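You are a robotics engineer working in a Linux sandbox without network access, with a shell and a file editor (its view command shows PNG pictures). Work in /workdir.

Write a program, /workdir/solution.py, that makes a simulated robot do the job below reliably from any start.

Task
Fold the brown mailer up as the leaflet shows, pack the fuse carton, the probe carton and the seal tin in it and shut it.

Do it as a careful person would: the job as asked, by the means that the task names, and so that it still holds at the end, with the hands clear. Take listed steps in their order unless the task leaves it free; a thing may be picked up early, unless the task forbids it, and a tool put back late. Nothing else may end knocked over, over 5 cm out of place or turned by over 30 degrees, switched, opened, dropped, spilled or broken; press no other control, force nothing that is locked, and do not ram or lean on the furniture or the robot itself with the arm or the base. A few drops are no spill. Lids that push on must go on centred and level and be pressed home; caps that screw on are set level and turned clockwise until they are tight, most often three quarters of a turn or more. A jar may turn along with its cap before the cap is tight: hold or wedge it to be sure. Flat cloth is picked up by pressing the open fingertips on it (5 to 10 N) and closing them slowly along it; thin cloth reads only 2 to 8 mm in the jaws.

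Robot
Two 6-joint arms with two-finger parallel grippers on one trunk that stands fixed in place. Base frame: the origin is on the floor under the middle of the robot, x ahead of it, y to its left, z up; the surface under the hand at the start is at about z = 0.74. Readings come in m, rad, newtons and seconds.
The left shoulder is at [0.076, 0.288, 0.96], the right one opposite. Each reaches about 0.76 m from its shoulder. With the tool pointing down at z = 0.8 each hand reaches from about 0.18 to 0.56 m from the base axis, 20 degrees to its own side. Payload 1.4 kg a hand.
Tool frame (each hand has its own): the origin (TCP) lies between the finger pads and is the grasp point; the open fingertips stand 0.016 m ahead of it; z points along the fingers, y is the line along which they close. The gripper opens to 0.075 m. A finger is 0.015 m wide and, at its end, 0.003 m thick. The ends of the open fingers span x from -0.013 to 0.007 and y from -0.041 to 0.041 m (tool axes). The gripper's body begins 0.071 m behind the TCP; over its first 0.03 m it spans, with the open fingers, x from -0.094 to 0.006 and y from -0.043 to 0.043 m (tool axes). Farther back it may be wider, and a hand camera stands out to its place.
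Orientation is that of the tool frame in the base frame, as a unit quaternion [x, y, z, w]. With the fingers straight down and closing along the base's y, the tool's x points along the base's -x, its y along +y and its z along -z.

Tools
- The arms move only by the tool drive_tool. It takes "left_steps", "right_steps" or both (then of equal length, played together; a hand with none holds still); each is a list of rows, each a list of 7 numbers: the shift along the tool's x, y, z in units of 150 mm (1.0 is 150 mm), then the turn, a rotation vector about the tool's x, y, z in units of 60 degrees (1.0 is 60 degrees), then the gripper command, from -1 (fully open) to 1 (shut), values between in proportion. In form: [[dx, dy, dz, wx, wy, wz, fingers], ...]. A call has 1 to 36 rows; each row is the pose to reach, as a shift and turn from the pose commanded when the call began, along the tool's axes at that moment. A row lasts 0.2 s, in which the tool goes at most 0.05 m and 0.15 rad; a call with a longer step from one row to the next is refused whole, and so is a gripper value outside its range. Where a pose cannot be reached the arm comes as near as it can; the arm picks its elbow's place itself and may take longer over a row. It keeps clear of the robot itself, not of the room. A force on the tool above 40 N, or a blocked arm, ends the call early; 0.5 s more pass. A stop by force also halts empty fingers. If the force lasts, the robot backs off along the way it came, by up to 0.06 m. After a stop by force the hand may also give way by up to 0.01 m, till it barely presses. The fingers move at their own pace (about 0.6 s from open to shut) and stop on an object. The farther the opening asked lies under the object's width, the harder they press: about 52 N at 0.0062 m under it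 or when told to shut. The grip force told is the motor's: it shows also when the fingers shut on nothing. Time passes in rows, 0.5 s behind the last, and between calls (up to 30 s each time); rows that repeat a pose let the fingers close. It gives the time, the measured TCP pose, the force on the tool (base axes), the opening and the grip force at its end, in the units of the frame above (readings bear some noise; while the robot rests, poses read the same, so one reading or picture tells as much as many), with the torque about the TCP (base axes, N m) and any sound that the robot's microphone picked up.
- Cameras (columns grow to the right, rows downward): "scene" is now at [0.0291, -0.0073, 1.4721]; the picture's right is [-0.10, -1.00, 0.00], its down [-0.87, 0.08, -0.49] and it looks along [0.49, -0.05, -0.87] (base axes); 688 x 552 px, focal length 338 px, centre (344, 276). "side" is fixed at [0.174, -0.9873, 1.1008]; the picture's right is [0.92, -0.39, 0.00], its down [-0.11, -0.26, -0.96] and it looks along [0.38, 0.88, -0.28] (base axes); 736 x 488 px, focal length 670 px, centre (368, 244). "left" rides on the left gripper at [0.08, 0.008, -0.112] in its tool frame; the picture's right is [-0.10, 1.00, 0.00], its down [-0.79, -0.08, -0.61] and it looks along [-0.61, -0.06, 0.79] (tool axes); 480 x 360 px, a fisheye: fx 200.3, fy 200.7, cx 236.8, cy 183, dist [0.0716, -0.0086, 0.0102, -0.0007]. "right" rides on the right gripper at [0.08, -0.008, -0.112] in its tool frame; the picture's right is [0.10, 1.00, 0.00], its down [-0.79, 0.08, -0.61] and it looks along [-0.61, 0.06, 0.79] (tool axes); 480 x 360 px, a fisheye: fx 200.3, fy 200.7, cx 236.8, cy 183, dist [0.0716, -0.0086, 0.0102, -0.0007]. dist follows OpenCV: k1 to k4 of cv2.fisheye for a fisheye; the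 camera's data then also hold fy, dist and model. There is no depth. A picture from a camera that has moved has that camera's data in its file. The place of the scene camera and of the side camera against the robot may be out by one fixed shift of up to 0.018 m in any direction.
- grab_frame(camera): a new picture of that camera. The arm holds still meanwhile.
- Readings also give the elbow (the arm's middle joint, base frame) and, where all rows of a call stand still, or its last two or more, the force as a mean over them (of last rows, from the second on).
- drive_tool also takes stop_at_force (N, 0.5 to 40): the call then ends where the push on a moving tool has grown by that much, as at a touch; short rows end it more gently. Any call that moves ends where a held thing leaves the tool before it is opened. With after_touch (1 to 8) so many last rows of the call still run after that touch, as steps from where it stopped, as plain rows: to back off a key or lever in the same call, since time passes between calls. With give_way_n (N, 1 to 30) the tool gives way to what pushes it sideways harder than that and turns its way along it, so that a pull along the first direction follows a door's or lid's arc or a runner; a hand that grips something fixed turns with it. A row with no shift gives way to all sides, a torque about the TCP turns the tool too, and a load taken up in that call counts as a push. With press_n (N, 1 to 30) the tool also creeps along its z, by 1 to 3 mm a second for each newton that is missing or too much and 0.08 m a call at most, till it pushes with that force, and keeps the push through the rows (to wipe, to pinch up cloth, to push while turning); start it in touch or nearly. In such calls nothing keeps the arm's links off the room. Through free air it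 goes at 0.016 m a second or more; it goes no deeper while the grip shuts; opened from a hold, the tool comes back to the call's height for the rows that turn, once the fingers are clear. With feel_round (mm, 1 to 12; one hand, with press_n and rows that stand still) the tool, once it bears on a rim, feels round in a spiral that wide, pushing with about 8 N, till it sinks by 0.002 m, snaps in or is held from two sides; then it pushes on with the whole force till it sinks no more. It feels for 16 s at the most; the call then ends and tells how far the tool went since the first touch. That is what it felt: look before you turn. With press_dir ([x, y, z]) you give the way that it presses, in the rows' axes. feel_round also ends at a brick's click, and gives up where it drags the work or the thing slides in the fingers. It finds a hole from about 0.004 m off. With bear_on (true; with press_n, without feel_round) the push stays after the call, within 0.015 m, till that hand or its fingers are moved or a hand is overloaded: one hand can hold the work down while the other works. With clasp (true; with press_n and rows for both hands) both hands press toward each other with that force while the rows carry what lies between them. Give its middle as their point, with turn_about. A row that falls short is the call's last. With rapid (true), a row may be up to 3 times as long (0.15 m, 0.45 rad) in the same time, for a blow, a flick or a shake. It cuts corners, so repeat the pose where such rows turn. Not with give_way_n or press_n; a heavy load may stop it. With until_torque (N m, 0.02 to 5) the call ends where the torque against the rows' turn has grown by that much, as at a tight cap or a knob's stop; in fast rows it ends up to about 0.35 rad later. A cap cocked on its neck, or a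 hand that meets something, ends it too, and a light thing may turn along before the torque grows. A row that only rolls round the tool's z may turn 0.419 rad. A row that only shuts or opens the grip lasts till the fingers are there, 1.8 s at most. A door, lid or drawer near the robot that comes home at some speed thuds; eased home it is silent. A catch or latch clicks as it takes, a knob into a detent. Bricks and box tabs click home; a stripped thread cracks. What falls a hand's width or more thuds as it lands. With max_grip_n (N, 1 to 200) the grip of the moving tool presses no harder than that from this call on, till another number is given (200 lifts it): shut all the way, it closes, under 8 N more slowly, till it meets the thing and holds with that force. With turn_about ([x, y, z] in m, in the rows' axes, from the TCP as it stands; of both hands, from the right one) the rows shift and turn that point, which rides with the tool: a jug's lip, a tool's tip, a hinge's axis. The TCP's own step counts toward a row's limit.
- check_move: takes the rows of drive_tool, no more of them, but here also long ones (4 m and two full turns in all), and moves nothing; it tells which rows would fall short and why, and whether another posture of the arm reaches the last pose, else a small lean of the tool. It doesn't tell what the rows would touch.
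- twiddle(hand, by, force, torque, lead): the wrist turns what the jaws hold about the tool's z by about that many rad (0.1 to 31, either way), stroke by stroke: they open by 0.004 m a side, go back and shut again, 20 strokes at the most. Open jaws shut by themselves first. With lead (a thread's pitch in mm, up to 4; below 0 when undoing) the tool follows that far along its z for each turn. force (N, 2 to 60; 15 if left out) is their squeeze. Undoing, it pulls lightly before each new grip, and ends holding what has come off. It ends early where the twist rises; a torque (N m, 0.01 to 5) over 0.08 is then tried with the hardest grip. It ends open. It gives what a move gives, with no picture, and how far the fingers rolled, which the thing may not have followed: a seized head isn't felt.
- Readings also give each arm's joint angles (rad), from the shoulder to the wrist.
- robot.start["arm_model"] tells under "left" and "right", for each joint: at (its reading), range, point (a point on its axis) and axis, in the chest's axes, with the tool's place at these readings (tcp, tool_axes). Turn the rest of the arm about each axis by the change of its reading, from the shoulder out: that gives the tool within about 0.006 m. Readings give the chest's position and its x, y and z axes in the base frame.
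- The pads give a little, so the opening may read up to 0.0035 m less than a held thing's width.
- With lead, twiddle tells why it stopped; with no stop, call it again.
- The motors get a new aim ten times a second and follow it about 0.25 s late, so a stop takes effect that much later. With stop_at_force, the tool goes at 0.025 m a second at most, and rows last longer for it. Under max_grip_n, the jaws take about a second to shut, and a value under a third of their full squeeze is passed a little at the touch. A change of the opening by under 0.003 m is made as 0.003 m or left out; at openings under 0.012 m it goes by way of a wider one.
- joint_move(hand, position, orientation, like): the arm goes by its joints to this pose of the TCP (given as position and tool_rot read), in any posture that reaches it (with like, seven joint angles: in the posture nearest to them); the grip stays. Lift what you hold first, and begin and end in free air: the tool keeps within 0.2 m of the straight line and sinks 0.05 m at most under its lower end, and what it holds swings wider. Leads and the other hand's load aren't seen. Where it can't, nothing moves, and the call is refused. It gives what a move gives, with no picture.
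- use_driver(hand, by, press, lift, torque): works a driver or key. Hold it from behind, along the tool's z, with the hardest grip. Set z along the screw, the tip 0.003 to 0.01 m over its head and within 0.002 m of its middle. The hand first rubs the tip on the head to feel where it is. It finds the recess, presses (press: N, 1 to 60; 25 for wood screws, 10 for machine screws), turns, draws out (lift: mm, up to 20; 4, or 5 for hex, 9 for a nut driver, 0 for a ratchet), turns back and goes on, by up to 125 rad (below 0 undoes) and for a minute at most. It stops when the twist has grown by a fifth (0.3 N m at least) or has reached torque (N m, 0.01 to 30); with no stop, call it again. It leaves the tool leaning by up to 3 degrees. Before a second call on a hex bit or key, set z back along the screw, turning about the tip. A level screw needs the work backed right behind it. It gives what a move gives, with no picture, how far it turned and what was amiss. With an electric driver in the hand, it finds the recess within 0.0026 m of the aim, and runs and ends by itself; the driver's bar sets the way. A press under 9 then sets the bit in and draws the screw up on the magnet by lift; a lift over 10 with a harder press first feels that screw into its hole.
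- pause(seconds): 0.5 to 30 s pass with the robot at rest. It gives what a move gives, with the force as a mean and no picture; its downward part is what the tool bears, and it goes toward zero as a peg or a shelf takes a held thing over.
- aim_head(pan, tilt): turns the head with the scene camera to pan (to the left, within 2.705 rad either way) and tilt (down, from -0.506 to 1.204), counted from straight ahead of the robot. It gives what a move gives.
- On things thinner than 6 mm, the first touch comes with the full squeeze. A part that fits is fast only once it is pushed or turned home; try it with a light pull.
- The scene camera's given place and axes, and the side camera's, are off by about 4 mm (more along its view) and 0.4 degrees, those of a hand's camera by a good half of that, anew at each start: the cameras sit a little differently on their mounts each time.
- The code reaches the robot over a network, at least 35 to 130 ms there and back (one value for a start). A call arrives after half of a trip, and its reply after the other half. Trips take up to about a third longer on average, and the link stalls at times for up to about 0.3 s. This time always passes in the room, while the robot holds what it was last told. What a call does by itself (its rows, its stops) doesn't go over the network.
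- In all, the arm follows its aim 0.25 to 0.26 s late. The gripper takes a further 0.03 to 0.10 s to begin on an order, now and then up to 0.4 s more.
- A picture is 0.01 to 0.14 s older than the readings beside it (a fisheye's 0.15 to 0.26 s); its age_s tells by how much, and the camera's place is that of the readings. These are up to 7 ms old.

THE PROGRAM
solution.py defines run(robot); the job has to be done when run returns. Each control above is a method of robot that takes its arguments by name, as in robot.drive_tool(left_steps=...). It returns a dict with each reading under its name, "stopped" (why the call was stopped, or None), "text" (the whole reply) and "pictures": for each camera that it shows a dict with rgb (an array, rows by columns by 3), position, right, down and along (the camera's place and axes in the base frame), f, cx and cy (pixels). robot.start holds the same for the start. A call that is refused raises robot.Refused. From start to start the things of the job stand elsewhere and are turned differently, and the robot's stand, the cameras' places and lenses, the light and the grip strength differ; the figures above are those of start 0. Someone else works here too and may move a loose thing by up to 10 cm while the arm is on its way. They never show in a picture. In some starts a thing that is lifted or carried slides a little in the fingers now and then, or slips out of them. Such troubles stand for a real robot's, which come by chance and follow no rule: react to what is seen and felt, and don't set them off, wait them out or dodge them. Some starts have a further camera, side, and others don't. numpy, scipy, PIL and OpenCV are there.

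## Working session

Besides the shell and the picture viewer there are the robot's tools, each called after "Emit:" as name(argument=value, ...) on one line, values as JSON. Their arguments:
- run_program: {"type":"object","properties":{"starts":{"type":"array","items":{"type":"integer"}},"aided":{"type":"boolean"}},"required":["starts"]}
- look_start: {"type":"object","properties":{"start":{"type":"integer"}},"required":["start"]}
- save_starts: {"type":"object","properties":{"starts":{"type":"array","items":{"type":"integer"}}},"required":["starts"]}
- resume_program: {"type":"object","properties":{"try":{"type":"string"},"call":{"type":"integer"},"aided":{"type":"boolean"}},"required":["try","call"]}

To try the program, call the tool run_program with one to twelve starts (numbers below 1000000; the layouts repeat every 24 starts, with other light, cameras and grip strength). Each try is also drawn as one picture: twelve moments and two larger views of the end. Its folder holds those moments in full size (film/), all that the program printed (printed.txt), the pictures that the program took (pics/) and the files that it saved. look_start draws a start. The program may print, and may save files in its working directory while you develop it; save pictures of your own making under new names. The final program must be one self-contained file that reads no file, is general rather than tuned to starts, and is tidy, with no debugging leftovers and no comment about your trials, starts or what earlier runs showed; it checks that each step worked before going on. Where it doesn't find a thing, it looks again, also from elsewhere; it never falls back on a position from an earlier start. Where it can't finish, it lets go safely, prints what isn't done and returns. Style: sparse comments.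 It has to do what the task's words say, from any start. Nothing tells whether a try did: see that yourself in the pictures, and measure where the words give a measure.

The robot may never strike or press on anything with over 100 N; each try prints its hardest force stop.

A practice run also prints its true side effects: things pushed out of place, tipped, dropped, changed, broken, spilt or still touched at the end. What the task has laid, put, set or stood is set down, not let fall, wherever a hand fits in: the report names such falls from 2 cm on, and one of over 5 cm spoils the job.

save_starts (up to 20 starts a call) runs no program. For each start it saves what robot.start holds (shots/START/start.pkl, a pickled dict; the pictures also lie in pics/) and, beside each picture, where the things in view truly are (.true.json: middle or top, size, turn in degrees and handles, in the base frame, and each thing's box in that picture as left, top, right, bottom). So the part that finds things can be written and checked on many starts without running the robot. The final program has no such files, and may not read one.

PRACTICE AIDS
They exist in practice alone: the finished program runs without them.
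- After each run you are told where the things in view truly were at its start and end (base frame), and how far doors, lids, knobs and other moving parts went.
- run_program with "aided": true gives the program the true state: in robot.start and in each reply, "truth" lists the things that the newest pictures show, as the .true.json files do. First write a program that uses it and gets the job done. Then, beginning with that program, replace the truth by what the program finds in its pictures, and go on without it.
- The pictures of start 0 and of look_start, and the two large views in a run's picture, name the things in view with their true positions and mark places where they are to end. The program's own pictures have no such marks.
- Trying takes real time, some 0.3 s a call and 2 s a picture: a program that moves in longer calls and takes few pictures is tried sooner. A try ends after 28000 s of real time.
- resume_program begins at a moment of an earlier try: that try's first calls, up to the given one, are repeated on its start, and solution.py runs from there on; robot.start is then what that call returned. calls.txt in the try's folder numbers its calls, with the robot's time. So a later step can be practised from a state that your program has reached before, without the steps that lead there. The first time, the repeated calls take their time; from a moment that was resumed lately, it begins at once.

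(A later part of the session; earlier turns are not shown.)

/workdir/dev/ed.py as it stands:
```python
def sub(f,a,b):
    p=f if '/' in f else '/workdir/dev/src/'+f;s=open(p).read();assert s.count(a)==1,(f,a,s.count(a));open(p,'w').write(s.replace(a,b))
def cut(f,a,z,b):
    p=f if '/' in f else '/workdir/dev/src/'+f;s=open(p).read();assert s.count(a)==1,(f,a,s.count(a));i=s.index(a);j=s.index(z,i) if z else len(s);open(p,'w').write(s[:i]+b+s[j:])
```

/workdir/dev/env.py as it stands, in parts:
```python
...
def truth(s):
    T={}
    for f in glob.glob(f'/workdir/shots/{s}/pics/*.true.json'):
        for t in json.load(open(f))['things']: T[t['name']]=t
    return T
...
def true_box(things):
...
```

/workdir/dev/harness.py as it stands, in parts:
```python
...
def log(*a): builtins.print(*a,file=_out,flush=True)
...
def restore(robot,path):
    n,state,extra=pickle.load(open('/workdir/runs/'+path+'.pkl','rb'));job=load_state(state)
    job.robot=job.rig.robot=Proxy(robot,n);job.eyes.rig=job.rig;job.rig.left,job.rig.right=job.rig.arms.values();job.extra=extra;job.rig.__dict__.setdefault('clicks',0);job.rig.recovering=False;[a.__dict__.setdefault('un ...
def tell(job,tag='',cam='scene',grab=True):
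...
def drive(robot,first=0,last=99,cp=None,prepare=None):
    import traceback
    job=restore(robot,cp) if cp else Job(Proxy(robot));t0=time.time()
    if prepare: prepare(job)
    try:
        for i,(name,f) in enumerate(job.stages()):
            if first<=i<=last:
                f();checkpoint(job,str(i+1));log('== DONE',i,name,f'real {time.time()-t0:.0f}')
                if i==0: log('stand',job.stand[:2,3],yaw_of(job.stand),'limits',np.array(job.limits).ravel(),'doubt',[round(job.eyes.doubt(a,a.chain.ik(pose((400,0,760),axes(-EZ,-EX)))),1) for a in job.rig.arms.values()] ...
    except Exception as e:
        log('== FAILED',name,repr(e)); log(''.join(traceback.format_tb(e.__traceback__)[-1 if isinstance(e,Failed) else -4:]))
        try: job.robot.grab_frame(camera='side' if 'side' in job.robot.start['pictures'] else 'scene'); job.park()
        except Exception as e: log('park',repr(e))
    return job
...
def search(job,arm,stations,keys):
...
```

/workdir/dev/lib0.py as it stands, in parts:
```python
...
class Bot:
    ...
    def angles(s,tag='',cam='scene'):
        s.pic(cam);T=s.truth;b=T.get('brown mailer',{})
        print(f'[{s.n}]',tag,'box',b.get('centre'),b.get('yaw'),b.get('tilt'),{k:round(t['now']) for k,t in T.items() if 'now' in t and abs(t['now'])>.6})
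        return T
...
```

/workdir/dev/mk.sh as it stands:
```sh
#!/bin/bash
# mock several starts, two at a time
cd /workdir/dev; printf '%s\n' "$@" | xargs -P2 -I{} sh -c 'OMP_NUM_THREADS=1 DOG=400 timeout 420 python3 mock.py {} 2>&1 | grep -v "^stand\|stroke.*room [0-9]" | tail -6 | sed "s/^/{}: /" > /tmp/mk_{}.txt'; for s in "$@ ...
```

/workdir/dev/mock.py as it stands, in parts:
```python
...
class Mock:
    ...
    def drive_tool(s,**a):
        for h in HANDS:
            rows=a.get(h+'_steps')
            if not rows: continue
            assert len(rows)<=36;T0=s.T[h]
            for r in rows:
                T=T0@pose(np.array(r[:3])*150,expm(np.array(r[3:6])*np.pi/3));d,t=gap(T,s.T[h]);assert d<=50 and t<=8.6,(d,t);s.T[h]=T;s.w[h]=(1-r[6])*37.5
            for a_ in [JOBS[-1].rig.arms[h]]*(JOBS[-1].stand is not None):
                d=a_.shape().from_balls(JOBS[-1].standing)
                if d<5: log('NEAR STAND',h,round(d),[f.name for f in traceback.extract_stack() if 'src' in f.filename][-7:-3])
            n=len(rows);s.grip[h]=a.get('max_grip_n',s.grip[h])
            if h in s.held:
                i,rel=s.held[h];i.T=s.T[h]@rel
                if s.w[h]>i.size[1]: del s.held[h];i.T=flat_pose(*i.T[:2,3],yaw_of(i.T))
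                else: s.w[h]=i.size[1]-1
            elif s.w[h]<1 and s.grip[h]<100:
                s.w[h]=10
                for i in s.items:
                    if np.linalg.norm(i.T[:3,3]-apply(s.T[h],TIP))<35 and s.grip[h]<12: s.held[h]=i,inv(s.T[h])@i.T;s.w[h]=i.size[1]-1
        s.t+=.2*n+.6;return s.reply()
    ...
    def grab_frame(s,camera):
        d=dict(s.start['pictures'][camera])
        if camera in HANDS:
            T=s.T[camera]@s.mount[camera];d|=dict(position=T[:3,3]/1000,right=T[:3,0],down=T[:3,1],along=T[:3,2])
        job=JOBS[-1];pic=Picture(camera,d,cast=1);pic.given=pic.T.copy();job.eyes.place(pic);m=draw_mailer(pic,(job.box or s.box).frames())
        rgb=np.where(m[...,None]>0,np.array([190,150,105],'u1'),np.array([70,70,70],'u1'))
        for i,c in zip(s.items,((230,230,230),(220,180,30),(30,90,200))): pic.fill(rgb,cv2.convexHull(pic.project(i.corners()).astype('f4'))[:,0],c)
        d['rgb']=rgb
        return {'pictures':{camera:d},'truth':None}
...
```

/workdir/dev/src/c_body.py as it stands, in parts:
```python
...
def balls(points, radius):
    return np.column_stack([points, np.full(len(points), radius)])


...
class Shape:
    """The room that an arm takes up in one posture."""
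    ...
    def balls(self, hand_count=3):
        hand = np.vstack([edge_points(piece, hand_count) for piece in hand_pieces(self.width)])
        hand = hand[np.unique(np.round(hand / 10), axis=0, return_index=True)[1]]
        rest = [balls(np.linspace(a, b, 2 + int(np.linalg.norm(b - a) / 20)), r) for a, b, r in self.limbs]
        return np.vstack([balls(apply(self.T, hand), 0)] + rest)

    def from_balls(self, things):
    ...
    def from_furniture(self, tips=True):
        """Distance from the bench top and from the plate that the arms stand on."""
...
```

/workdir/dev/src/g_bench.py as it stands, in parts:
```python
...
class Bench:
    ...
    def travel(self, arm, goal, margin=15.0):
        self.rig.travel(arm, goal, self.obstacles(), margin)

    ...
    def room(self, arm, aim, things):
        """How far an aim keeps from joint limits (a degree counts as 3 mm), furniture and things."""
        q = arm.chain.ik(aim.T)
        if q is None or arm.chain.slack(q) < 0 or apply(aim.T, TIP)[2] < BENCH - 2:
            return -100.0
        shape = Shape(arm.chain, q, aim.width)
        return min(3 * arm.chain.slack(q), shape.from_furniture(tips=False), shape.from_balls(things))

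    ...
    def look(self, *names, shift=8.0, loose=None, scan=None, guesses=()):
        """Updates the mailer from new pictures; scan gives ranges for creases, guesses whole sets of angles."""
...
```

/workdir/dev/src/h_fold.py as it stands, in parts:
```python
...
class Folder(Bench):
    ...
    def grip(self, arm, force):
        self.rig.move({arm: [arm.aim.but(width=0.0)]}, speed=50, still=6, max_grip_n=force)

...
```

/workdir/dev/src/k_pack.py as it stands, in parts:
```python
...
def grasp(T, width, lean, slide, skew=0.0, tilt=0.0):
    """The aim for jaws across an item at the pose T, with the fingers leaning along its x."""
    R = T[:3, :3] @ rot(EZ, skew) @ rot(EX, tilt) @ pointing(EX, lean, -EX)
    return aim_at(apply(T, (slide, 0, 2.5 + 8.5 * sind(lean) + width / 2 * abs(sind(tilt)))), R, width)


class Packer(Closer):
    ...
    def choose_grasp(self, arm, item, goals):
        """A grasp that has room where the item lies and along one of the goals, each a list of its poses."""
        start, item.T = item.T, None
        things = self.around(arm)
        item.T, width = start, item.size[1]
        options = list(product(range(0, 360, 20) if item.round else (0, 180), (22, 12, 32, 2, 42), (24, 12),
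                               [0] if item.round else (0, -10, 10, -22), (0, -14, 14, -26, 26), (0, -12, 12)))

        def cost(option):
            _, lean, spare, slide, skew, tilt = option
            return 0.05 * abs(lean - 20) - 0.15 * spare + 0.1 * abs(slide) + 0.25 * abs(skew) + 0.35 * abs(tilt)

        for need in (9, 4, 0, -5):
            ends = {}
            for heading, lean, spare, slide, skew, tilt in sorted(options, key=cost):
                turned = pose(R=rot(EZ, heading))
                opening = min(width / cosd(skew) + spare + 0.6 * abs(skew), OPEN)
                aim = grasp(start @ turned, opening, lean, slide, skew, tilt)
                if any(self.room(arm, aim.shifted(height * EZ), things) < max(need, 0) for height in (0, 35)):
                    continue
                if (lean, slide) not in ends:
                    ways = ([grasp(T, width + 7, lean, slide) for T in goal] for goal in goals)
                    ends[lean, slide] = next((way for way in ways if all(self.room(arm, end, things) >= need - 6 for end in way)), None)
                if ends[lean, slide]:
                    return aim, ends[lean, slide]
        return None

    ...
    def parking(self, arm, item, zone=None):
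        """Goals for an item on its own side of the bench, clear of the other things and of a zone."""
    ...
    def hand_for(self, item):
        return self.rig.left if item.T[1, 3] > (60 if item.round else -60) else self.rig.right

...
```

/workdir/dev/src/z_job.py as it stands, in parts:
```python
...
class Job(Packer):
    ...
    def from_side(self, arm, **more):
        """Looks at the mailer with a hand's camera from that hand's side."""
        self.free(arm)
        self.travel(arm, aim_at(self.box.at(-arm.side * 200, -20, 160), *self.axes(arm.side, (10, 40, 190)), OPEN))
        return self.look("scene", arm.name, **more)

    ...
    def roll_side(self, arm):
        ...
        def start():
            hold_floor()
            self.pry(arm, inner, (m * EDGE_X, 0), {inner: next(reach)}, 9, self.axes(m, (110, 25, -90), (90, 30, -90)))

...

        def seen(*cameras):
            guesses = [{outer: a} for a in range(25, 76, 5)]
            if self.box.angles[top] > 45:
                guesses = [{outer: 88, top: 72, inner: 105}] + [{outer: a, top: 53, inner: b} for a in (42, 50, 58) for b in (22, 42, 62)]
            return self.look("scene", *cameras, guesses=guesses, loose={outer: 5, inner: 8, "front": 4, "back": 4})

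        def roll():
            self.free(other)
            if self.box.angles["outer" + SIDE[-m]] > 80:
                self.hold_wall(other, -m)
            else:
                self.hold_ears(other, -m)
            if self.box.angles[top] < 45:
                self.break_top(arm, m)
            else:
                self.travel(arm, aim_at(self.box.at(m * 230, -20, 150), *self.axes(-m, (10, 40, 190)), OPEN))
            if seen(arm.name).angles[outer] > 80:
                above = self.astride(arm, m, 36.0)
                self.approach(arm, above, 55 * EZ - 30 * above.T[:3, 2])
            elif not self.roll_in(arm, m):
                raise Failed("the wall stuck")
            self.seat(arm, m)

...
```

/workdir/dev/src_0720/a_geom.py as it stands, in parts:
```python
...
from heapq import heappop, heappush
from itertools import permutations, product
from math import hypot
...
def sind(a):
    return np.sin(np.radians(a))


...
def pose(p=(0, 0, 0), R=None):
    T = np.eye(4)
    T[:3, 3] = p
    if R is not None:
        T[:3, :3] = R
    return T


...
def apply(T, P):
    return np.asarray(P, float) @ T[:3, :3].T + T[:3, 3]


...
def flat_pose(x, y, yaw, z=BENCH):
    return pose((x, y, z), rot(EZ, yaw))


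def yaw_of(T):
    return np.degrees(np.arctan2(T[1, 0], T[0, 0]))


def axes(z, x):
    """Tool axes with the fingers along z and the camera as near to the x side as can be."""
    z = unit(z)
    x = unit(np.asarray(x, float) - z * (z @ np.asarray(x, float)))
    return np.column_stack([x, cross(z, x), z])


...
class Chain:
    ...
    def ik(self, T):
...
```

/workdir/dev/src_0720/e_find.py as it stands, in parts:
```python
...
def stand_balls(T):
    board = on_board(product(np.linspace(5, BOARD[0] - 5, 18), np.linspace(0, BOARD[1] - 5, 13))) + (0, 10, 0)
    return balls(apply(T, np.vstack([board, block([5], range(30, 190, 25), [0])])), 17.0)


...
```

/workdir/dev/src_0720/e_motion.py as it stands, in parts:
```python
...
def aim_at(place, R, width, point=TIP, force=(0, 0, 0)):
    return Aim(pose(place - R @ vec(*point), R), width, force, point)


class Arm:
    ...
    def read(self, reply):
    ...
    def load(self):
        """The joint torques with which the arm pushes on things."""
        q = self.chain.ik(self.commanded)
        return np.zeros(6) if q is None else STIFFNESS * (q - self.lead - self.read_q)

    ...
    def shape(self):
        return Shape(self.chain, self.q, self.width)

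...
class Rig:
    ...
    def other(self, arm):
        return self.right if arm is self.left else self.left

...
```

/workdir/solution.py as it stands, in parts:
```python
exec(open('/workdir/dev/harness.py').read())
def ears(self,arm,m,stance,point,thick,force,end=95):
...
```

```bash
cd /workdir/dev; cat > /tmp/e1.py <<'E'
exec(open('/workdir/dev/ed.py').read())
sub('a_geom.py','import permutations, product','import count, permutations, product')
sub('z_job.py','''        def seen(*cameras):
''','''        def unknowns():
''')
sub('z_job.py','''            return self.look("scene", *cameras, guesses=guesses, loose={outer: 5, inner: 8, "front": 4, "back": 4})
''','''            return dict(guesses=guesses, loose={outer: 5, inner: 8, "front": 4, "back": 4})
''')
sub('z_job.py','''            else:
                self.travel(arm, aim_at(self.box.at(m * 230, -20, 150), *self.axes(-m, (10, 40, 190)), OPEN))
            if seen(arm.name).angles[outer] > 80:
''','''            if self.from_side(arm, **unknowns()).angles[outer] > 80:
''')
sub('z_job.py','''            seen()
''','''            self.look(**unknowns())
''')
E
python3 /tmp/e1.py; grep -n "count" src/*.py | grep -v "def \|\.count"; cat >> harness.py <<'E'

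_drive=Rig.drive
def _logged_drive(rig,steps,options):
    text=_drive(rig,steps,options)
    if text is not None and 'held thing' not in text:
        job=rig.job;row=re.search(r'row (\d+)',text);row=int(row[1])-1 if row else -1
        for arm,own in steps.items():
            S=Shape(arm.chain,arm.read_q+arm.offset,arm.width);aim,_,C=own[min(row,len(own)-1)];qc=arm.chain.ik(C);qa=arm.chain.ik(aim.T)
            log('     stop',arm.name,'tip',apply(S.T,TIP).round(),'aim',apply(aim.T,TIP).round(),'cmd',apply(C,TIP).round(),'q',np.degrees(arm.read_q).round(),'qc',None if qc is None else np.degrees(qc).round(),'furn %.0f stand %.0f fix %.0f other %.0f'%(S.from_furniture(False),S.from_balls(job.standing),S.from_balls(job.fixtures),S.from_balls(rig.other(arm).shape().balls())),'felt',arm.felt[:3].round(),[f.name for f in __import__('traceback').extract_stack() if 'src' in f.filename][-6:-3])
    return text
Rig.drive=_logged_drive
E
python3 - <<'E'
exec(open('/workdir/dev/ed.py').read())
H='/workdir/dev/harness.py'
sub(H,"    if prepare: prepare(job)","    Rig.job=job\n    if prepare: prepare(job)")
sub(H,"job.extra=extra;","job.extra=extra;Rig.job=job;")
sub('/workdir/dev/mock.py',"        d=dict(s.start['pictures'][camera])\n","        if camera=='side': return {'pictures':{},'truth':None}\n        d=dict(s.start['pictures'][camera])\n")
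E
cd /workdir; printf '%s\n' "exec(open('/workdir/dev/harness.py').read())" "def run(robot): drive(robot)" > solution.py; sed -n 70,100p dev/mock.py; dev/mk.sh 13 15 23 4; grep -h "stroke" /tmp/mock13/out.txt
```

```text
src/a_geom.py:4:from itertools import count, permutations, product
src/c_body.py:20:    return np.vstack([piece] + [piece[i] + t * (piece[j] - piece[i]) for t in np.linspace(0, 1, count + 2)[1:-1]])
src/c_body.py:78:        hand = np.vstack([edge_points(piece, hand_count) for piece in hand_pieces(self.width)])
src/c_body.py:127:    """The mailer as balls; panels that the hand may touch count as farther off than they are."""
src/e_find.py:24:        """The pose at which outlines cover most of their maps; each layer's mean counts toward the score."""
src/e_find.py:89:    for step, count in ((vec(10, 10, 3), vec(22, 30, 11)), (vec(2.5, 2.5, 1), vec(6, 6, 4))):
src/e_find.py:90:        xs, ys, yaws = (middle + s * np.arange(-n, n + 1) for middle, s, n in zip(best[1], step, count))
src/g_bench.py:16:    spots = np.linspace(0, len(keys) - 1, count)
src/g_bench.py:126:        """How far an aim keeps from joint limits (a degree counts as 3 mm), furniture and things."""
src/z_job.py:247:        clicks, reach = self.rig.clicks, count(57, 4)
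    for i,j in zip(robot.items,job.items):
        if j.T is not None: i.T=j.T.copy()
    return job
cv2.imwrite=lambda *a:None
t=time.time();run(Mock(N%24));builtins.print(''.join([l[:170].rstrip()+chr(10) for l in open('out.txt') if l[0]!='[' and 'checkpoint' not in l and ('DONE' not in l or os.environ.get('ALL'))][-25:]),'cpu',time.time()-t)
13:   File "<string>", line 104, in _logged_look
13:   File "/workdir/dev/src/g_bench.py", line 201, in look
13:     springy = ["lid", "tuck"] + ["front", "back"] * (self.box.angles["inner-"] < 90)
13:                                 ~~~~~~~~~~~~~~~~~~^~~~~~~~~~~~~~~~~~~~~~~~~~~~~~~~~~
13: 
13:  cpu 50.534245014190674
15: == FAILED making room Failed('could not set the fuse carton aside')
15:   File "/workdir/dev/src/z_job.py", line 34, in step
15:     raise Failed(f"could not {what}")
15: 
15:  cpu 20.05646014213562
23: == FAILED making room Failed('could not set the fuse carton aside')
23:   File "/workdir/dev/src/z_job.py", line 34, in step
23:     raise Failed(f"could not {what}")
23: 
23:  cpu 19.252213954925537
4:   File "<string>", line 104, in _logged_look
4:   File "/workdir/dev/src/g_bench.py", line 201, in look
4:     springy = ["lid", "tuck"] + ["front", "back"] * (self.box.angles["inner-"] < 90)
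4:                                 ~~~~~~~~~~~~~~~~~~^~~~~~~~~~~~~~~~~~~~~~~~~~~~~~~~~~
4: 
4:  cpu 49.78497624397278
   stroke right room 0 bend 0 [(-100, 50, 0)]
   stroke left room 0 bend 0 [(70, 55, -20)]
   stroke left room 0 bend 0 [(100, 50, 0)]
   stroke left room 0 bend 0 [(107, 65, 7)]
   stroke left room 0 bend 0 [(16, 31, 167)]
   stroke left room 0 bend 0 [(2, 40, -179)]
   stroke right room 0 bend 0 [(178, 40, -1)]
   stroke left room 0 bend 0 [(12, 37, 175)]
   stroke right room 0 bend 0 [(168, 37, 5)]
```

```bash
cd /workdir/dev; python3 - <<'E'
exec(open('/workdir/dev/ed.py').read())
sub('g_bench.py','''springy = ["lid", "tuck"] + ["front", "back"] * (self.box.angles["inner-"] < 90)''','''springy = ("lid", "tuck") if self.box.angles["top-"] > 85 else ("lid", "tuck", "front", "back")''')
E
grep -v "fit" /tmp/mock15/out.txt | cut -c1-200 | sed -n 2,20p; grep -v "fit" /tmp/mock23/out.txt | cut -c1-200 | sed -n 2,16p
```

```text
== DONE 0 finding the things real 6
stand [ 632.5 -115. ] -91.0 limits [ 185.   745.  -582.9  694. ] doubt [np.float64(2.7), np.float64(2.7)]
[45] -- set the fuse carton aside
[51] -- set the fuse carton aside
[57] -- set the fuse carton aside
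[63] -- set the fuse carton aside
[69] -- set the fuse carton aside
== FAILED making room Failed('could not set the fuse carton aside')
  File "/workdir/dev/src/z_job.py", line 34, in step
    raise Failed(f"could not {what}")

== DONE 0 finding the things real 6
stand [632.5 -50. ] -108.0 limits [ 185.   745.  -497.1  644. ] doubt [np.float64(3.0), np.float64(2.7)]
[45] -- set the fuse carton aside
[51] -- set the fuse carton aside
[57] -- set the fuse carton aside
[63] -- set the fuse carton aside
[69] -- set the fuse carton aside
== FAILED making room Failed('could not set the fuse carton aside')
  File "/workdir/dev/src/z_job.py", line 34, in step
    raise Failed(f"could not {what}")
```

```bash
cd /workdir/dev; python3 - <<'E'
exec(open('/workdir/dev/ed.py').read())
sub('k_pack.py','2.5 + 8.5 * sind(lean) + width','2.5 + 8.5 * abs(sind(lean)) + width')
sub('k_pack.py','(22, 12, 32, 2, 42), (24, 12),','(22, 12, 32, 2, 42, -10, -22), (24, 12),')
E
cat > /tmp/b.py <<'E'
import os;os.chdir('/tmp')
exec(open('/workdir/dev/harness.py').read())
print=builtins.print
STANDS=json.load(open('/workdir/dev/stands.json'))
class R:
    Refused=Exception
for n in range(int(sys.argv[1]),24,2):
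    R.start=start(n);j=Job(R());T=truth(n);j.box=true_box(T);s=STANDS[str(n)];j.stand=flat_pose(*s[:3]);j.standing=stand_balls(j.stand)
    j.limits=(s[3],s[3]+560),(apply(j.stand,BOARD[0]*EX)[1]-40,s[4])
    for a in j.rig.arms.values(): a.read_q=a.chain.ik(pose((230, a.side * 520, 1000), axes(-EZ, vec(-1, -a.side * 0.7, 0))))
    for i in j.items: i.T=flat_pose(*np.array(T[i.name]['centre'][:2])*1000,T[i.name]['yaw']) if i.name in T else None
    o=[]
    for i in j.items:
        if i.T is None: continue
        arm=j.hand_for(i);t=time.time();g=j.choose_grasp(arm,i,j.parking(arm,i))
        if g is None: o.append(f'{i.name[:4]} {i.T[:2,3].round()} {yaw_of(i.T):.0f} NONE {time.time()-t:.0f}s')
        else:
            z=inv(i.T)@g[0].T;L=np.degrees(np.arctan2(-z[2,0],-z[2,2]))
            if i.T[0,3]<290 or L<0: o.append(f'{i.name[:4]} {i.T[:2,3].round()} {yaw_of(i.T):.0f} lean {L:.0f} w {g[0].width:.0f} room {j.room(arm,g[0],j.standing):.0f}')
    print(n,o,flush=True)
E
cd /tmp; (OMP_NUM_THREADS=1 python3 b.py 0 > b0.txt &  OMP_NUM_THREADS=1 python3 b.py 1 > b1.txt; wait); sort -n b0.txt b1.txt
```

```text
0 []
1 []
2 ['fuse [290. 382.] 177 lean -10 w 68 room 34']
3 []
4 ['prob [265. 300.] -173 lean -22 w 60 room 38', 'seal [ 284. -147.] 82 lean 22 w 75 room 48']
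5 []
6 []
7 []
8 ['fuse [285. 321.] 32 lean -10 w 68 room 31', 'seal [ 260. -413.] 148 lean 22 w 75 room 18']
9 ['prob [246. 407.] 86 lean 22 w 60 room 20']
10 ['fuse [289. 376.] 46 lean 2 w 68 room 25']
11 []
12 []
13 ['seal [ 219. -217.] 145 lean 42 w 75 room 10']
14 []
15 ['prob [251. 372.] -53 lean 12 w 60 room 11', 'fuse [236. 221.] -16 lean -22 w 68 room 18']
16 ['seal [ 283. -132.] -11 lean 22 w 75 room 35']
17 []
18 ['fuse [268. 389.] -55 lean 22 w 68 room 28']
19 []
20 []
21 []
22 []
23 ['prob [260. 316.] -177 lean -22 w 60 room 35', 'fuse [232. 382.] 14 lean -22 w 68 room 14', 'seal [ 248. -416.] -86 lean 22 w 75 room 15']
```

```bash
cd /workdir; dev/mk.sh 13 15 23 4; grep -h "stroke" /tmp/mock13/out.txt | grep -v "room 0 bend 0"
```

```text
13: Trying to roll the right side in: the wall is not in the jaws.
13: Trying to roll the right side in: the wall is not in the jaws.
13: Trying to roll the left side in: the wall is not in the jaws.
13: Trying to roll the left side in: the wall is not in the jaws.
13:  cpu 79.36945939064026
15: Trying to roll the right side in: the wall is not in the jaws.
15: Trying to roll the right side in: the wall is not in the jaws.
15: Trying to roll the left side in: the wall is not in the jaws.
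15: Trying to roll the left side in: the wall is not in the jaws.
15:  cpu 113.36903619766235
23: NEAR STAND right 5 ['crease', 'approach', 'arrive', 'move']
23: Trying to roll the right side in: the wall is not in the jaws.
23: Trying to roll the right side in: the wall is not in the jaws.
23: Trying to roll the left side in: the wall is not in the jaws.
23: Trying to roll the left side in: the wall is not in the jaws.
23:  cpu 100.05387759208679
4: Trying to roll the right side in: the wall is not in the jaws.
4: Trying to roll the right side in: the wall is not in the jaws.
4: Trying to roll the left side in: the wall is not in the jaws.
4: Trying to roll the left side in: the wall is not in the jaws.
4:  cpu 94.58955240249634
   stroke right room 3 bend 0 [(132, 28, 0), (129, 30, 0), (118, 37, 0)]
```

```bash
cd /workdir; python3 - <<'E'
exec(open('/workdir/dev/ed.py').read())
M='/workdir/dev/mock.py'
sub(M,"            elif s.w[h]<1 and s.grip[h]<100:","            elif s.w[h]<1 and any(f.name=='seat' for f in traceback.extract_stack()): s.w[h]=8.4\n            elif s.w[h]<1 and s.grip[h]<100:")
E
dev/mk.sh 12 19
```

```text
12:  cpu 87.17980790138245
19:  cpu 96.63973069190979
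```

Emit:
run_program(starts=[13,15,23,4,16,20,9,18,7,11,12,19], aided=true)

```text
start 13: the program ran to its end; ended at 192 s after 103 calls; force stops 0; side effects: none; picture: runs/055_start13/film.png
truly, at the start (base frame, m): brown mailer middle [0.486, 0.099, 0.741], turned 144.0 degrees; fuse carton middle [0.412, 0.351, 0.748], turned -171.0 degrees; brown mailer inside top [0.483, 0.096, 0.743], turned 144.0 degrees; probe carton middle [0.362, 0.468, 0.75], turned 24.0 degrees; seal tin middle [0.219, -0.217, 0.748], turned 145.0 degrees; brown mailer right lid wing middle [0.282, 0.013, 0.741], turned to 0.0 degrees (shut 90.0, open 0.0); brown mailer lid middle [0.373, -0.053, 0.741], turned to -0.0 degrees (shut 90.0, open 0.0); brown mailer tuck flap middle [0.319, -0.126, 0.741], turned to -0.0 degrees (shut 90.0, open 0.0); brown mailer right back ear middle [0.331, 0.096, 0.741], turned to 0.0 degrees (shut 90.0, open 0.0); brown mailer back wall middle [0.429, 0.022, 0.741], turned to -0.0 degrees (shut 90.0, open 0.0); brown mailer right inner wall middle [0.319, 0.222, 0.741], turned to 0.0 degrees (shut 90.0, open 0.0); brown mailer right wall top middle [0.349, 0.2, 0.741], turned to 0.0 degrees (shut 90.0, open 0.0); brown mailer right outer wall middle [0.379, 0.178, 0.741], turned to 0.0 degrees (shut 90.0, open 0.0); brown mailer left lid wing middle [0.463, -0.12, 0.741], turned to 0.0 degrees (shut 90.0, open 0.0); brown mailer right front ear middle [0.443, 0.248, 0.741], turned to -0.0 degrees (shut 90.0, open 0.0); brown mailer left back ear middle [0.528, -0.049, 0.741], turned to 0.0 degrees (shut 90.0, open 0.0)
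truly, at the end (base frame, m): brown mailer middle [0.486, 0.099, 0.741], turned 144.0 degrees; fuse carton middle [0.412, 0.351, 0.748], turned -171.0 degrees; brown mailer inside top [0.483, 0.096, 0.743], turned 144.0 degrees; probe carton middle [0.362, 0.468, 0.75], turned 24.0 degrees; seal tin middle [0.196, -0.209, 0.748], turned 174.0 degrees; brown mailer right inner wall middle [0.319, 0.222, 0.741], turned to 0.0 degrees (shut 90.0, open 0.0); brown mailer right wall top middle [0.349, 0.2, 0.741], turned to 0.0 degrees (shut 90.0, open 0.0); brown mailer right front ear middle [0.443, 0.248, 0.741], turned to -0.0 degrees (shut 90.0, open 0.0)
truly, parts that move: brown mailer right lid wing turns from 90 (shut) to 0 (open) degrees: 0 at the start, 0 to 0 on the way, 0 at the end; brown mailer lid turns from 90 (shut) to 0 (open) degrees: -0 at the start, -0 to -0 on the way, -0 at the end; brown mailer tuck flap turns from 90 (shut) to 0 (open) degrees: -0 at the start, -0 to -0 on the way, -0 at the end; brown mailer right back ear turns from 90 (shut) to 0 (open) degrees: 0 at the start, 0 to 0 on the way, 0 at the end; brown mailer back wall turns from 90 (shut) to 0 (open) degrees: -0 at the start, -0 to -0 on the way, -0 at the end; brown mailer right inner wall turns from 90 (shut) to 0 (open) degrees: 0 at the start, 0 to 0 on the way, 0 at the end; brown mailer right wall top turns from 90 (shut) to 0 (open) degrees: 0 at the start, 0 to 0 on the way, 0 at the end; brown mailer right outer wall turns from 90 (shut) to 0 (open) degrees: 0 at the start, 0 to 0 on the way, 0 at the end

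start 15: the program ran to its end; ended at 1113 s after 585 calls; force stops 0; side effects: none; picture: runs/055_start15/film.png
truly, at the start (base frame, m): brown mailer middle [0.393, 0.013, 0.741], turned -17.0 degrees; fuse carton middle [0.236, 0.221, 0.748], turned -16.0 degrees; brown mailer inside top [0.394, 0.017, 0.743], turned -17.0 degrees; probe carton middle [0.251, 0.372, 0.75], turned -53.0 degrees; seal tin middle [0.33, -0.198, 0.748], turned 59.0 degrees; brown mailer front wall middle [0.366, -0.078, 0.741], turned to 0.0 degrees (shut 90.0, open 0.0); brown mailer left front ear middle [0.249, -0.043, 0.741], turned to -0.0 degrees (shut 90.0, open 0.0); brown mailer left lid wing middle [0.339, 0.227, 0.741], turned to 0.0 degrees (shut 90.0, open 0.0); brown mailer tuck flap middle [0.472, 0.281, 0.741], turned to -0.0 degrees (shut 90.0, open 0.0); brown mailer left outer wall middle [0.266, 0.051, 0.741], turned to 0.0 degrees (shut 90.0, open 0.0); brown mailer lid middle [0.447, 0.195, 0.741], turned to -0.0 degrees (shut 90.0, open 0.0); brown mailer right front ear middle [0.483, -0.112, 0.741], turned to -0.0 degrees (shut 90.0, open 0.0); brown mailer left wall top middle [0.23, 0.061, 0.741], turned to 0.0 degrees (shut 90.0, open 0.0); brown mailer left back ear middle [0.302, 0.138, 0.741], turned to 0.0 degrees (shut 90.0, open 0.0); brown mailer left inner wall middle [0.195, 0.072, 0.741], turned to 0.0 degrees (shut 90.0, open 0.0); brown mailer right outer wall middle [0.52, -0.025, 0.741], turned to 0.0 degrees (shut 90.0, open 0.0)
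truly, at the end (base frame, m): brown mailer middle [0.48, 0.018, 0.741], turned -77.0 degrees; fuse carton middle [0.354, 0.409, 0.748], turned 20.0 degrees; brown mailer inside top [0.484, 0.019, 0.743], turned -77.0 degrees; probe carton middle [0.309, 0.484, 0.75], turned -143.0 degrees; seal tin middle [0.33, -0.408, 0.748], turned 17.0 degrees; brown mailer left inner wall middle [0.433, 0.22, 0.742], turned to 0.0 degrees (shut 90.0, open 0.0)
truly, parts that move: brown mailer front wall turns from 90 (shut) to 0 (open) degrees: 0 at the start, 0 to 137.6 on the way, 82.2 at the end; brown mailer left front ear turns from 90 (shut) to 0 (open) degrees: -0 at the start, -6.1 to 145 on the way, 84.8 at the end; brown mailer left lid wing turns from 90 (shut) to 0 (open) degrees: 0 at the start, 0 to 0.1 on the way, 0.1 at the end; brown mailer tuck flap turns from 90 (shut) to 0 (open) degrees: -0 at the start, -0 to 47.7 on the way, 19.8 at the end; brown mailer left outer wall turns from 90 (shut) to 0 (open) degrees: 0 at the start, 0 to 1.8 on the way, 0.4 at the end; brown mailer lid turns from 90 (shut) to 0 (open) degrees: -0 at the start, -1.1 to 12.3 on the way, -1.1 at the end; brown mailer right front ear turns from 90 (shut) to 0 (open) degrees: -0 at the start, -3 to 144.4 on the way, 84.3 at the end; brown mailer left wall top turns from 90 (shut) to 0 (open) degrees: 0 at the start, 0 to 0.1 on the way, 0.1 at the end

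start 23: the program ran to its end; ended at 1005 s after 525 calls; force stops 0; side effects: none; picture: runs/055_start23/film.png
truly, at the start (base frame, m): brown mailer middle [0.431, 0.051, 0.741], turned 2.0 degrees; fuse carton middle [0.232, 0.382, 0.748], turned 14.0 degrees; brown mailer inside top [0.431, 0.055, 0.743], turned 2.0 degrees; probe carton middle [0.26, 0.316, 0.75], turned -177.0 degrees; seal tin middle [0.248, -0.416, 0.748], turned -86.0 degrees; brown mailer left front ear middle [0.311, -0.047, 0.741], turned to -0.0 degrees (shut 90.0, open 0.0); brown mailer left lid wing middle [0.313, 0.237, 0.741], turned to 0.0 degrees (shut 90.0, open 0.0); brown mailer left back ear middle [0.305, 0.141, 0.741], turned to 0.0 degrees (shut 90.0, open 0.0); brown mailer left wall top middle [0.261, 0.046, 0.741], turned to 0.0 degrees (shut 90.0, open 0.0); brown mailer left inner wall middle [0.224, 0.045, 0.741], turned to 0.0 degrees (shut 90.0, open 0.0); brown mailer left outer wall middle [0.298, 0.047, 0.741], turned to 0.0 degrees (shut 90.0, open 0.0); brown mailer lid middle [0.425, 0.24, 0.741], turned to -0.0 degrees (shut 90.0, open 0.0); brown mailer front wall middle [0.433, -0.045, 0.741], turned to 0.0 degrees (shut 90.0, open 0.0); brown mailer back wall middle [0.428, 0.146, 0.741], turned to -0.0 degrees (shut 90.0, open 0.0); brown mailer tuck flap middle [0.423, 0.33, 0.741], turned to -0.0 degrees (shut 90.0, open 0.0); brown mailer right lid wing middle [0.538, 0.244, 0.741], turned to 0.0 degrees (shut 90.0, open 0.0)
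truly, at the end (base frame, m): brown mailer middle [0.474, 0.002, 0.741], turned -88.0 degrees; fuse carton middle [0.308, 0.443, 0.748], turned 32.0 degrees; brown mailer inside top [0.478, 0.002, 0.743], turned -88.0 degrees; probe carton middle [0.429, 0.462, 0.75], turned 164.0 degrees; seal tin middle [0.248, -0.416, 0.748], turned -86.0 degrees
truly, parts that move: brown mailer left front ear turns from 90 (shut) to 0 (open) degrees: -0 at the start, -6.8 to 143.3 on the way, 80.8 at the end; brown mailer left lid wing turns from 90 (shut) to 0 (open) degrees: 0 at the start, 0 to 0.1 on the way, 0.1 at the end; brown mailer left back ear turns from 90 (shut) to 0 (open) degrees: 0 at the start, -1.1 to 139.8 on the way, 70.6 at the end; brown mailer left wall top turns from 90 (shut) to 0 (open) degrees: 0 at the start, 0 to 0 on the way, -0 at the end; brown mailer left inner wall turns from 90 (shut) to 0 (open) degrees: 0 at the start, 0 to 0.1 on the way, 0 at the end; brown mailer left outer wall turns from 90 (shut) to 0 (open) degrees: 0 at the start, 0 to 0.3 on the way, 0 at the end; brown mailer lid turns from 90 (shut) to 0 (open) degrees: -0 at the start, -0.6 to 12.4 on the way, -0.2 at the end; brown mailer front wall turns from 90 (shut) to 0 (open) degrees: 0 at the start, 0 to 138.2 on the way, 82.7 at the end

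start 4: the program ran to its end; ended at 1030 s after 542 calls; force stops 0; side effects: none; picture: runs/055_start4/film.png
truly, at the start (base frame, m): brown mailer middle [0.468, 0.086, 0.741], turned -168.0 degrees; fuse carton middle [0.368, 0.311, 0.748], turned 111.0 degrees; brown mailer inside top [0.469, 0.082, 0.743], turned -168.0 degrees; probe carton middle [0.265, 0.3, 0.75], turned -173.0 degrees; seal tin middle [0.284, -0.147, 0.748], turned 82.0 degrees; brown mailer right inner wall middle [0.266, 0.043, 0.741], turned to 0.0 degrees (shut 90.0, open 0.0); brown mailer right wall top middle [0.302, 0.051, 0.741], turned to 0.0 degrees (shut 90.0, open 0.0); brown mailer right back ear middle [0.368, -0.031, 0.741], turned to 0.0 degrees (shut 90.0, open 0.0); brown mailer right outer wall middle [0.339, 0.059, 0.741], turned to 0.0 degrees (shut 90.0, open 0.0); brown mailer right front ear middle [0.329, 0.153, 0.741], turned to -0.0 degrees (shut 90.0, open 0.0); brown mailer right lid wing middle [0.398, -0.123, 0.741], turned to 0.0 degrees (shut 90.0, open 0.0); brown mailer front wall middle [0.448, 0.179, 0.741], turned to 0.0 degrees (shut 90.0, open 0.0); brown mailer back wall middle [0.488, -0.007, 0.741], turned to -0.0 degrees (shut 90.0, open 0.0); brown mailer lid middle [0.508, -0.099, 0.741], turned to -0.0 degrees (shut 90.0, open 0.0); brown mailer left front ear middle [0.569, 0.204, 0.741], turned to -0.0 degrees (shut 90.0, open 0.0); brown mailer tuck flap middle [0.526, -0.187, 0.741], turned to -0.0 degrees (shut 90.0, open 0.0)
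truly, at the end (base frame, m): brown mailer middle [0.45, -0.018, 0.741], turned -78.0 degrees; fuse carton middle [0.295, 0.476, 0.748], turned -2.0 degrees; brown mailer inside top [0.454, -0.017, 0.743], turned -78.0 degrees; probe carton middle [0.337, 0.399, 0.75], turned -159.0 degrees; seal tin middle [0.324, -0.417, 0.748], turned -12.0 degrees; brown mailer left inner wall middle [0.407, 0.184, 0.742], turned to -0.0 degrees (shut 90.0, open 0.0)
truly, parts that move: brown mailer right inner wall turns from 90 (shut) to 0 (open) degrees: 0 at the start, 0 to 78 on the way, 51.6 at the end; brown mailer right wall top turns from 90 (shut) to 0 (open) degrees: 0 at the start, -0.5 to 18.3 on the way, 8.4 at the end; brown mailer right back ear turns from 90 (shut) to 0 (open) degrees: 0 at the start, -9.1 to 136.5 on the way, 77.5 at the end; brown mailer right outer wall turns from 90 (shut) to 0 (open) degrees: 0 at the start, -1.1 to 88 on the way, 26.6 at the end; brown mailer right front ear turns from 90 (shut) to 0 (open) degrees: -0 at the start, -6.7 to 91 on the way, 47.1 at the end; brown mailer right lid wing turns from 90 (shut) to 0 (open) degrees: 0 at the start, 0 to 0.1 on the way, 0.1 at the end; brown mailer front wall turns from 90 (shut) to 0 (open) degrees: 0 at the start, 0 to 138.9 on the way, 66.9 at the end; brown mailer back wall turns from 90 (shut) to 0 (open) degrees: -0 at the start, -0 to 139.3 on the way, 82.1 at the end

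start 16: the program ran to its end; ended at 797 s after 415 calls; force stops 0; side effects: spares box is still touched; spares box right inner is still touched; picture: runs/055_start16/film.png
truly, at the start (base frame, m): brown mailer middle [0.573, 0.111, 0.741], turned 76.0 degrees; fuse carton middle [0.421, 0.519, 0.748], turned 156.0 degrees; brown mailer inside top [0.569, 0.112, 0.743], turned 76.0 degrees; probe carton middle [0.295, 0.364, 0.75], turned -131.0 degrees; seal tin middle [0.283, -0.132, 0.748], turned -11.0 degrees; brown mailer left lid wing middle [0.362, 0.046, 0.741], turned to 0.0 degrees (shut 90.0, open 0.0); brown mailer tuck flap middle [0.301, 0.177, 0.741], turned to -0.0 degrees (shut 90.0, open 0.0); brown mailer right lid wing middle [0.415, 0.265, 0.741], turned to 0.0 degrees (shut 90.0, open 0.0); brown mailer left back ear middle [0.453, 0.014, 0.741], turned to 0.0 degrees (shut 90.0, open 0.0); brown mailer lid middle [0.389, 0.155, 0.741], turned to -0.0 degrees (shut 90.0, open 0.0); brown mailer back wall middle [0.48, 0.133, 0.741], turned to -0.0 degrees (shut 90.0, open 0.0); brown mailer right back ear middle [0.51, 0.252, 0.741], turned to 0.0 degrees (shut 90.0, open 0.0); brown mailer left wall top middle [0.533, -0.054, 0.741], turned to 0.0 degrees (shut 90.0, open 0.0); brown mailer left inner wall middle [0.524, -0.09, 0.741], turned to 0.0 degrees (shut 90.0, open 0.0); brown mailer left outer wall middle [0.542, -0.018, 0.741], turned to 0.0 degrees (shut 90.0, open 0.0); brown mailer right outer wall middle [0.604, 0.239, 0.741], turned to 0.0 degrees (shut 90.0, open 0.0)
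truly, at the end (base frame, m): brown mailer middle [0.205, -0.415, 0.831], turned -104.0 degrees; fuse carton middle [0.421, 0.519, 0.748], turned 156.0 degrees; brown mailer inside top [0.209, -0.416, 0.83], turned -104.0 degrees; probe carton middle [0.323, 0.394, 0.75], turned -161.0 degrees; seal tin middle [0.344, -0.404, 0.748], turned -92.0 degrees; brown mailer right inner wall middle [0.234, -0.521, 0.951], turned to 20.4 degrees (shut 90.0, open 0.0); brown mailer right wall top middle [0.213, -0.525, 0.922], turned to 5.6 degrees (shut 90.0, open 0.0); brown mailer right front ear middle [0.172, -0.487, 0.909], turned to 84.3 degrees (shut 90.0, open 0.0); brown mailer right outer wall middle [0.197, -0.515, 0.89], turned to 65.8 degrees (shut 90.0, open 0.0); brown mailer right back ear middle [0.243, -0.519, 0.869], turned to 81.6 degrees (shut 90.0, open 0.0); brown mailer right lid wing middle [0.333, -0.544, 0.907], turned to -1.2 degrees (shut 90.0, open 0.0); brown mailer front wall middle [0.172, -0.387, 0.891], turned to 81.6 degrees (shut 90.0, open 0.0); brown mailer lid middle [0.358, -0.439, 0.874], turned to -1.1 degrees (shut 90.0, open 0.0); brown mailer back wall middle [0.281, -0.437, 0.82], turned to 69.2 degrees (shut 90.0, open 0.0); brown mailer tuck flap middle [0.426, -0.438, 0.931], turned to 18.4 degrees (shut 90.0, open 0.0); brown mailer left front ear middle [0.218, -0.304, 0.851], turned to 79.4 degrees (shut 90.0, open 0.0)
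truly, parts that move: brown mailer left lid wing turns from 90 (shut) to 0 (open) degrees: 0 at the start, 0 to 0 on the way, 0 at the end; brown mailer tuck flap turns from 90 (shut) to 0 (open) degrees: -0 at the start, -0 to 45.3 on the way, 18.4 at the end; brown mailer right lid wing turns from 90 (shut) to 0 (open) degrees: 0 at the start, -7.2 to 0 on the way, -1.2 at the end; brown mailer left back ear turns from 90 (shut) to 0 (open) degrees: 0 at the start, -1.1 to 139.3 on the way, 73.8 at the end; brown mailer lid turns from 90 (shut) to 0 (open) degrees: -0 at the start, -1.1 to 11.3 on the way, -1.1 at the end; brown mailer back wall turns from 90 (shut) to 0 (open) degrees: -0 at the start, -0 to 136.9 on the way, 69.2 at the end; brown mailer right back ear turns from 90 (shut) to 0 (open) degrees: 0 at the start, -4.4 to 139.7 on the way, 81.6 at the end; brown mailer left wall top turns from 90 (shut) to 0 (open) degrees: 0 at the start, -0.1 to 0 on the way, 0 at the end

start 20: the program ran to its end; ended at 889 s after 467 calls; force stops 0; side effects: none; picture: runs/055_start20/film.png
truly, at the start (base frame, m): brown mailer middle [0.504, 0.062, 0.741], turned 139.0 degrees; fuse carton middle [0.356, 0.361, 0.748], turned -115.0 degrees; brown mailer inside top [0.501, 0.059, 0.743], turned 139.0 degrees; probe carton middle [0.655, 0.267, 0.75], turned -76.0 degrees; seal tin middle [0.575, -0.431, 0.748], turned 88.0 degrees; brown mailer right lid wing middle [0.294, -0.008, 0.741], turned to 0.0 degrees (shut 90.0, open 0.0); brown mailer tuck flap middle [0.32, -0.149, 0.741], turned to -0.0 degrees (shut 90.0, open 0.0); brown mailer lid middle [0.38, -0.081, 0.741], turned to -0.0 degrees (shut 90.0, open 0.0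); brown mailer right back ear middle [0.35, 0.071, 0.741], turned to 0.0 degrees (shut 90.0, open 0.0); brown mailer back wall middle [0.441, -0.01, 0.741], turned to -0.0 degrees (shut 90.0, open 0.0); brown mailer left lid wing middle [0.464, -0.155, 0.741], turned to 0.0 degrees (shut 90.0, open 0.0); brown mailer right outer wall middle [0.404, 0.149, 0.741], turned to 0.0 degrees (shut 90.0, open 0.0); brown mailer right wall top middle [0.376, 0.173, 0.741], turned to 0.0 degrees (shut 90.0, open 0.0); brown mailer right inner wall middle [0.348, 0.197, 0.741], turned to 0.0 degrees (shut 90.0, open 0.0); brown mailer left back ear middle [0.535, -0.09, 0.741], turned to 0.0 degrees (shut 90.0, open 0.0); brown mailer left outer wall middle [0.604, -0.025, 0.741], turned to 0.0 degrees (shut 90.0, open 0.0)
truly, at the end (base frame, m): brown mailer middle [0.471, 0.012, 0.741], turned -86.0 degrees; fuse carton middle [0.36, 0.385, 0.748], turned -164.0 degrees; brown mailer inside top [0.475, 0.013, 0.743], turned -86.0 degrees; probe carton middle [0.655, 0.267, 0.75], turned -76.0 degrees; seal tin middle [0.575, -0.431, 0.748], turned 88.0 degrees
truly, parts that move: brown mailer right lid wing turns from 90 (shut) to 0 (open) degrees: 0 at the start, -6.7 to 0 on the way, -1.2 at the end; brown mailer tuck flap turns from 90 (shut) to 0 (open) degrees: -0 at the start, -0 to 44.8 on the way, 18.1 at the end; brown mailer lid turns from 90 (shut) to 0 (open) degrees: -0 at the start, -1.2 to 12.6 on the way, -0.6 at the end; brown mailer right back ear turns from 90 (shut) to 0 (open) degrees: 0 at the start, -6 to 140.8 on the way, 82.3 at the end; brown mailer back wall turns from 90 (shut) to 0 (open) degrees: -0 at the start, -0 to 137.8 on the way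, 78.6 at the end; brown mailer left lid wing turns from 90 (shut) to 0 (open) degrees: 0 at the start, 0 to 0 on the way, 0 at the end; brown mailer right outer wall turns from 90 (shut) to 0 (open) degrees: 0 at the start, -0.2 to 90.6 on the way, 50.9 at the end; brown mailer right wall top turns from 90 (shut) to 0 (open) degrees: 0 at the start, -0.4 to 67.5 on the way, 36.2 at the end

start 9: the program ran to its end; ended at 1190 s after 629 calls; force stops 0; side effects: none; picture: runs/055_start9/film.png
truly, at the start (base frame, m): brown mailer middle [0.401, 0.232, 0.741], turned -126.0 degrees; fuse carton middle [0.446, 0.515, 0.748], turned 44.0 degrees; brown mailer inside top [0.404, 0.229, 0.743], turned -126.0 degrees; probe carton middle [0.246, 0.407, 0.75], turned 86.0 degrees; seal tin middle [0.457, -0.159, 0.748], turned -41.0 degrees; brown mailer right inner wall middle [0.28, 0.064, 0.741], turned to 0.0 degrees (shut 90.0, open 0.0); brown mailer right wall top middle [0.301, 0.094, 0.741], turned to 0.0 degrees (shut 90.0, open 0.0); brown mailer front wall middle [0.324, 0.288, 0.741], turned to 0.0 degrees (shut 90.0, open 0.0); brown mailer right outer wall middle [0.323, 0.124, 0.741], turned to 0.0 degrees (shut 90.0, open 0.0); brown mailer left front ear middle [0.397, 0.386, 0.741], turned to -0.0 degrees (shut 90.0, open 0.0); brown mailer right back ear middle [0.405, 0.077, 0.741], turned to 0.0 degrees (shut 90.0, open 0.0); brown mailer right front ear middle [0.253, 0.188, 0.741], turned to -0.0 degrees (shut 90.0, open 0.0); brown mailer left outer wall middle [0.479, 0.339, 0.741], turned to 0.0 degrees (shut 90.0, open 0.0); brown mailer right lid wing middle [0.489, 0.029, 0.741], turned to 0.0 degrees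 (shut 90.0, open 0.0); brown mailer left wall top middle [0.501, 0.369, 0.741], turned to 0.0 degrees (shut 90.0, open 0.0); brown mailer left inner wall middle [0.522, 0.399, 0.741], turned to 0.0 degrees (shut 90.0, open 0.0)
truly, at the end (base frame, m): brown mailer middle [0.477, 0.007, 0.741], turned -77.0 degrees; fuse carton middle [0.287, 0.586, 0.748], turned 52.0 degrees; brown mailer inside top [0.481, 0.008, 0.743], turned -77.0 degrees; probe carton middle [0.325, 0.504, 0.75], turned 38.0 degrees; seal tin middle [0.361, -0.404, 0.748], turned -62.0 degrees; brown mailer left inner wall middle [0.429, 0.208, 0.742], turned to 0.1 degrees (shut 90.0, open 0.0)
truly, parts that move: brown mailer right inner wall turns from 90 (shut) to 0 (open) degrees: 0 at the start, 0 to 120 on the way, 71.4 at the end; brown mailer right wall top turns from 90 (shut) to 0 (open) degrees: 0 at the start, -0.5 to 69.5 on the way, 38.3 at the end; brown mailer front wall turns from 90 (shut) to 0 (open) degrees: 0 at the start, 0 to 138.3 on the way, 82.8 at the end; brown mailer right outer wall turns from 90 (shut) to 0 (open) degrees: 0 at the start, 0 to 90.4 on the way, 51.4 at the end; brown mailer left front ear turns from 90 (shut) to 0 (open) degrees: -0 at the start, -6.9 to 143.6 on the way, 80.4 at the end; brown mailer right back ear turns from 90 (shut) to 0 (open) degrees: 0 at the start, -5.8 to 141.6 on the way, 82.8 at the end; brown mailer right front ear turns from 90 (shut) to 0 (open) degrees: -0 at the start, -6.9 to 145.3 on the way, 84.8 at the end; brown mailer left outer wall turns from 90 (shut) to 0 (open) degrees: 0 at the start, 0 to 0.2 on the way, 0.2 at the end

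start 18: the program ran to its end; ended at 944 s after 498 calls; force stops 0; side effects: none; picture: runs/055_start18/film.png
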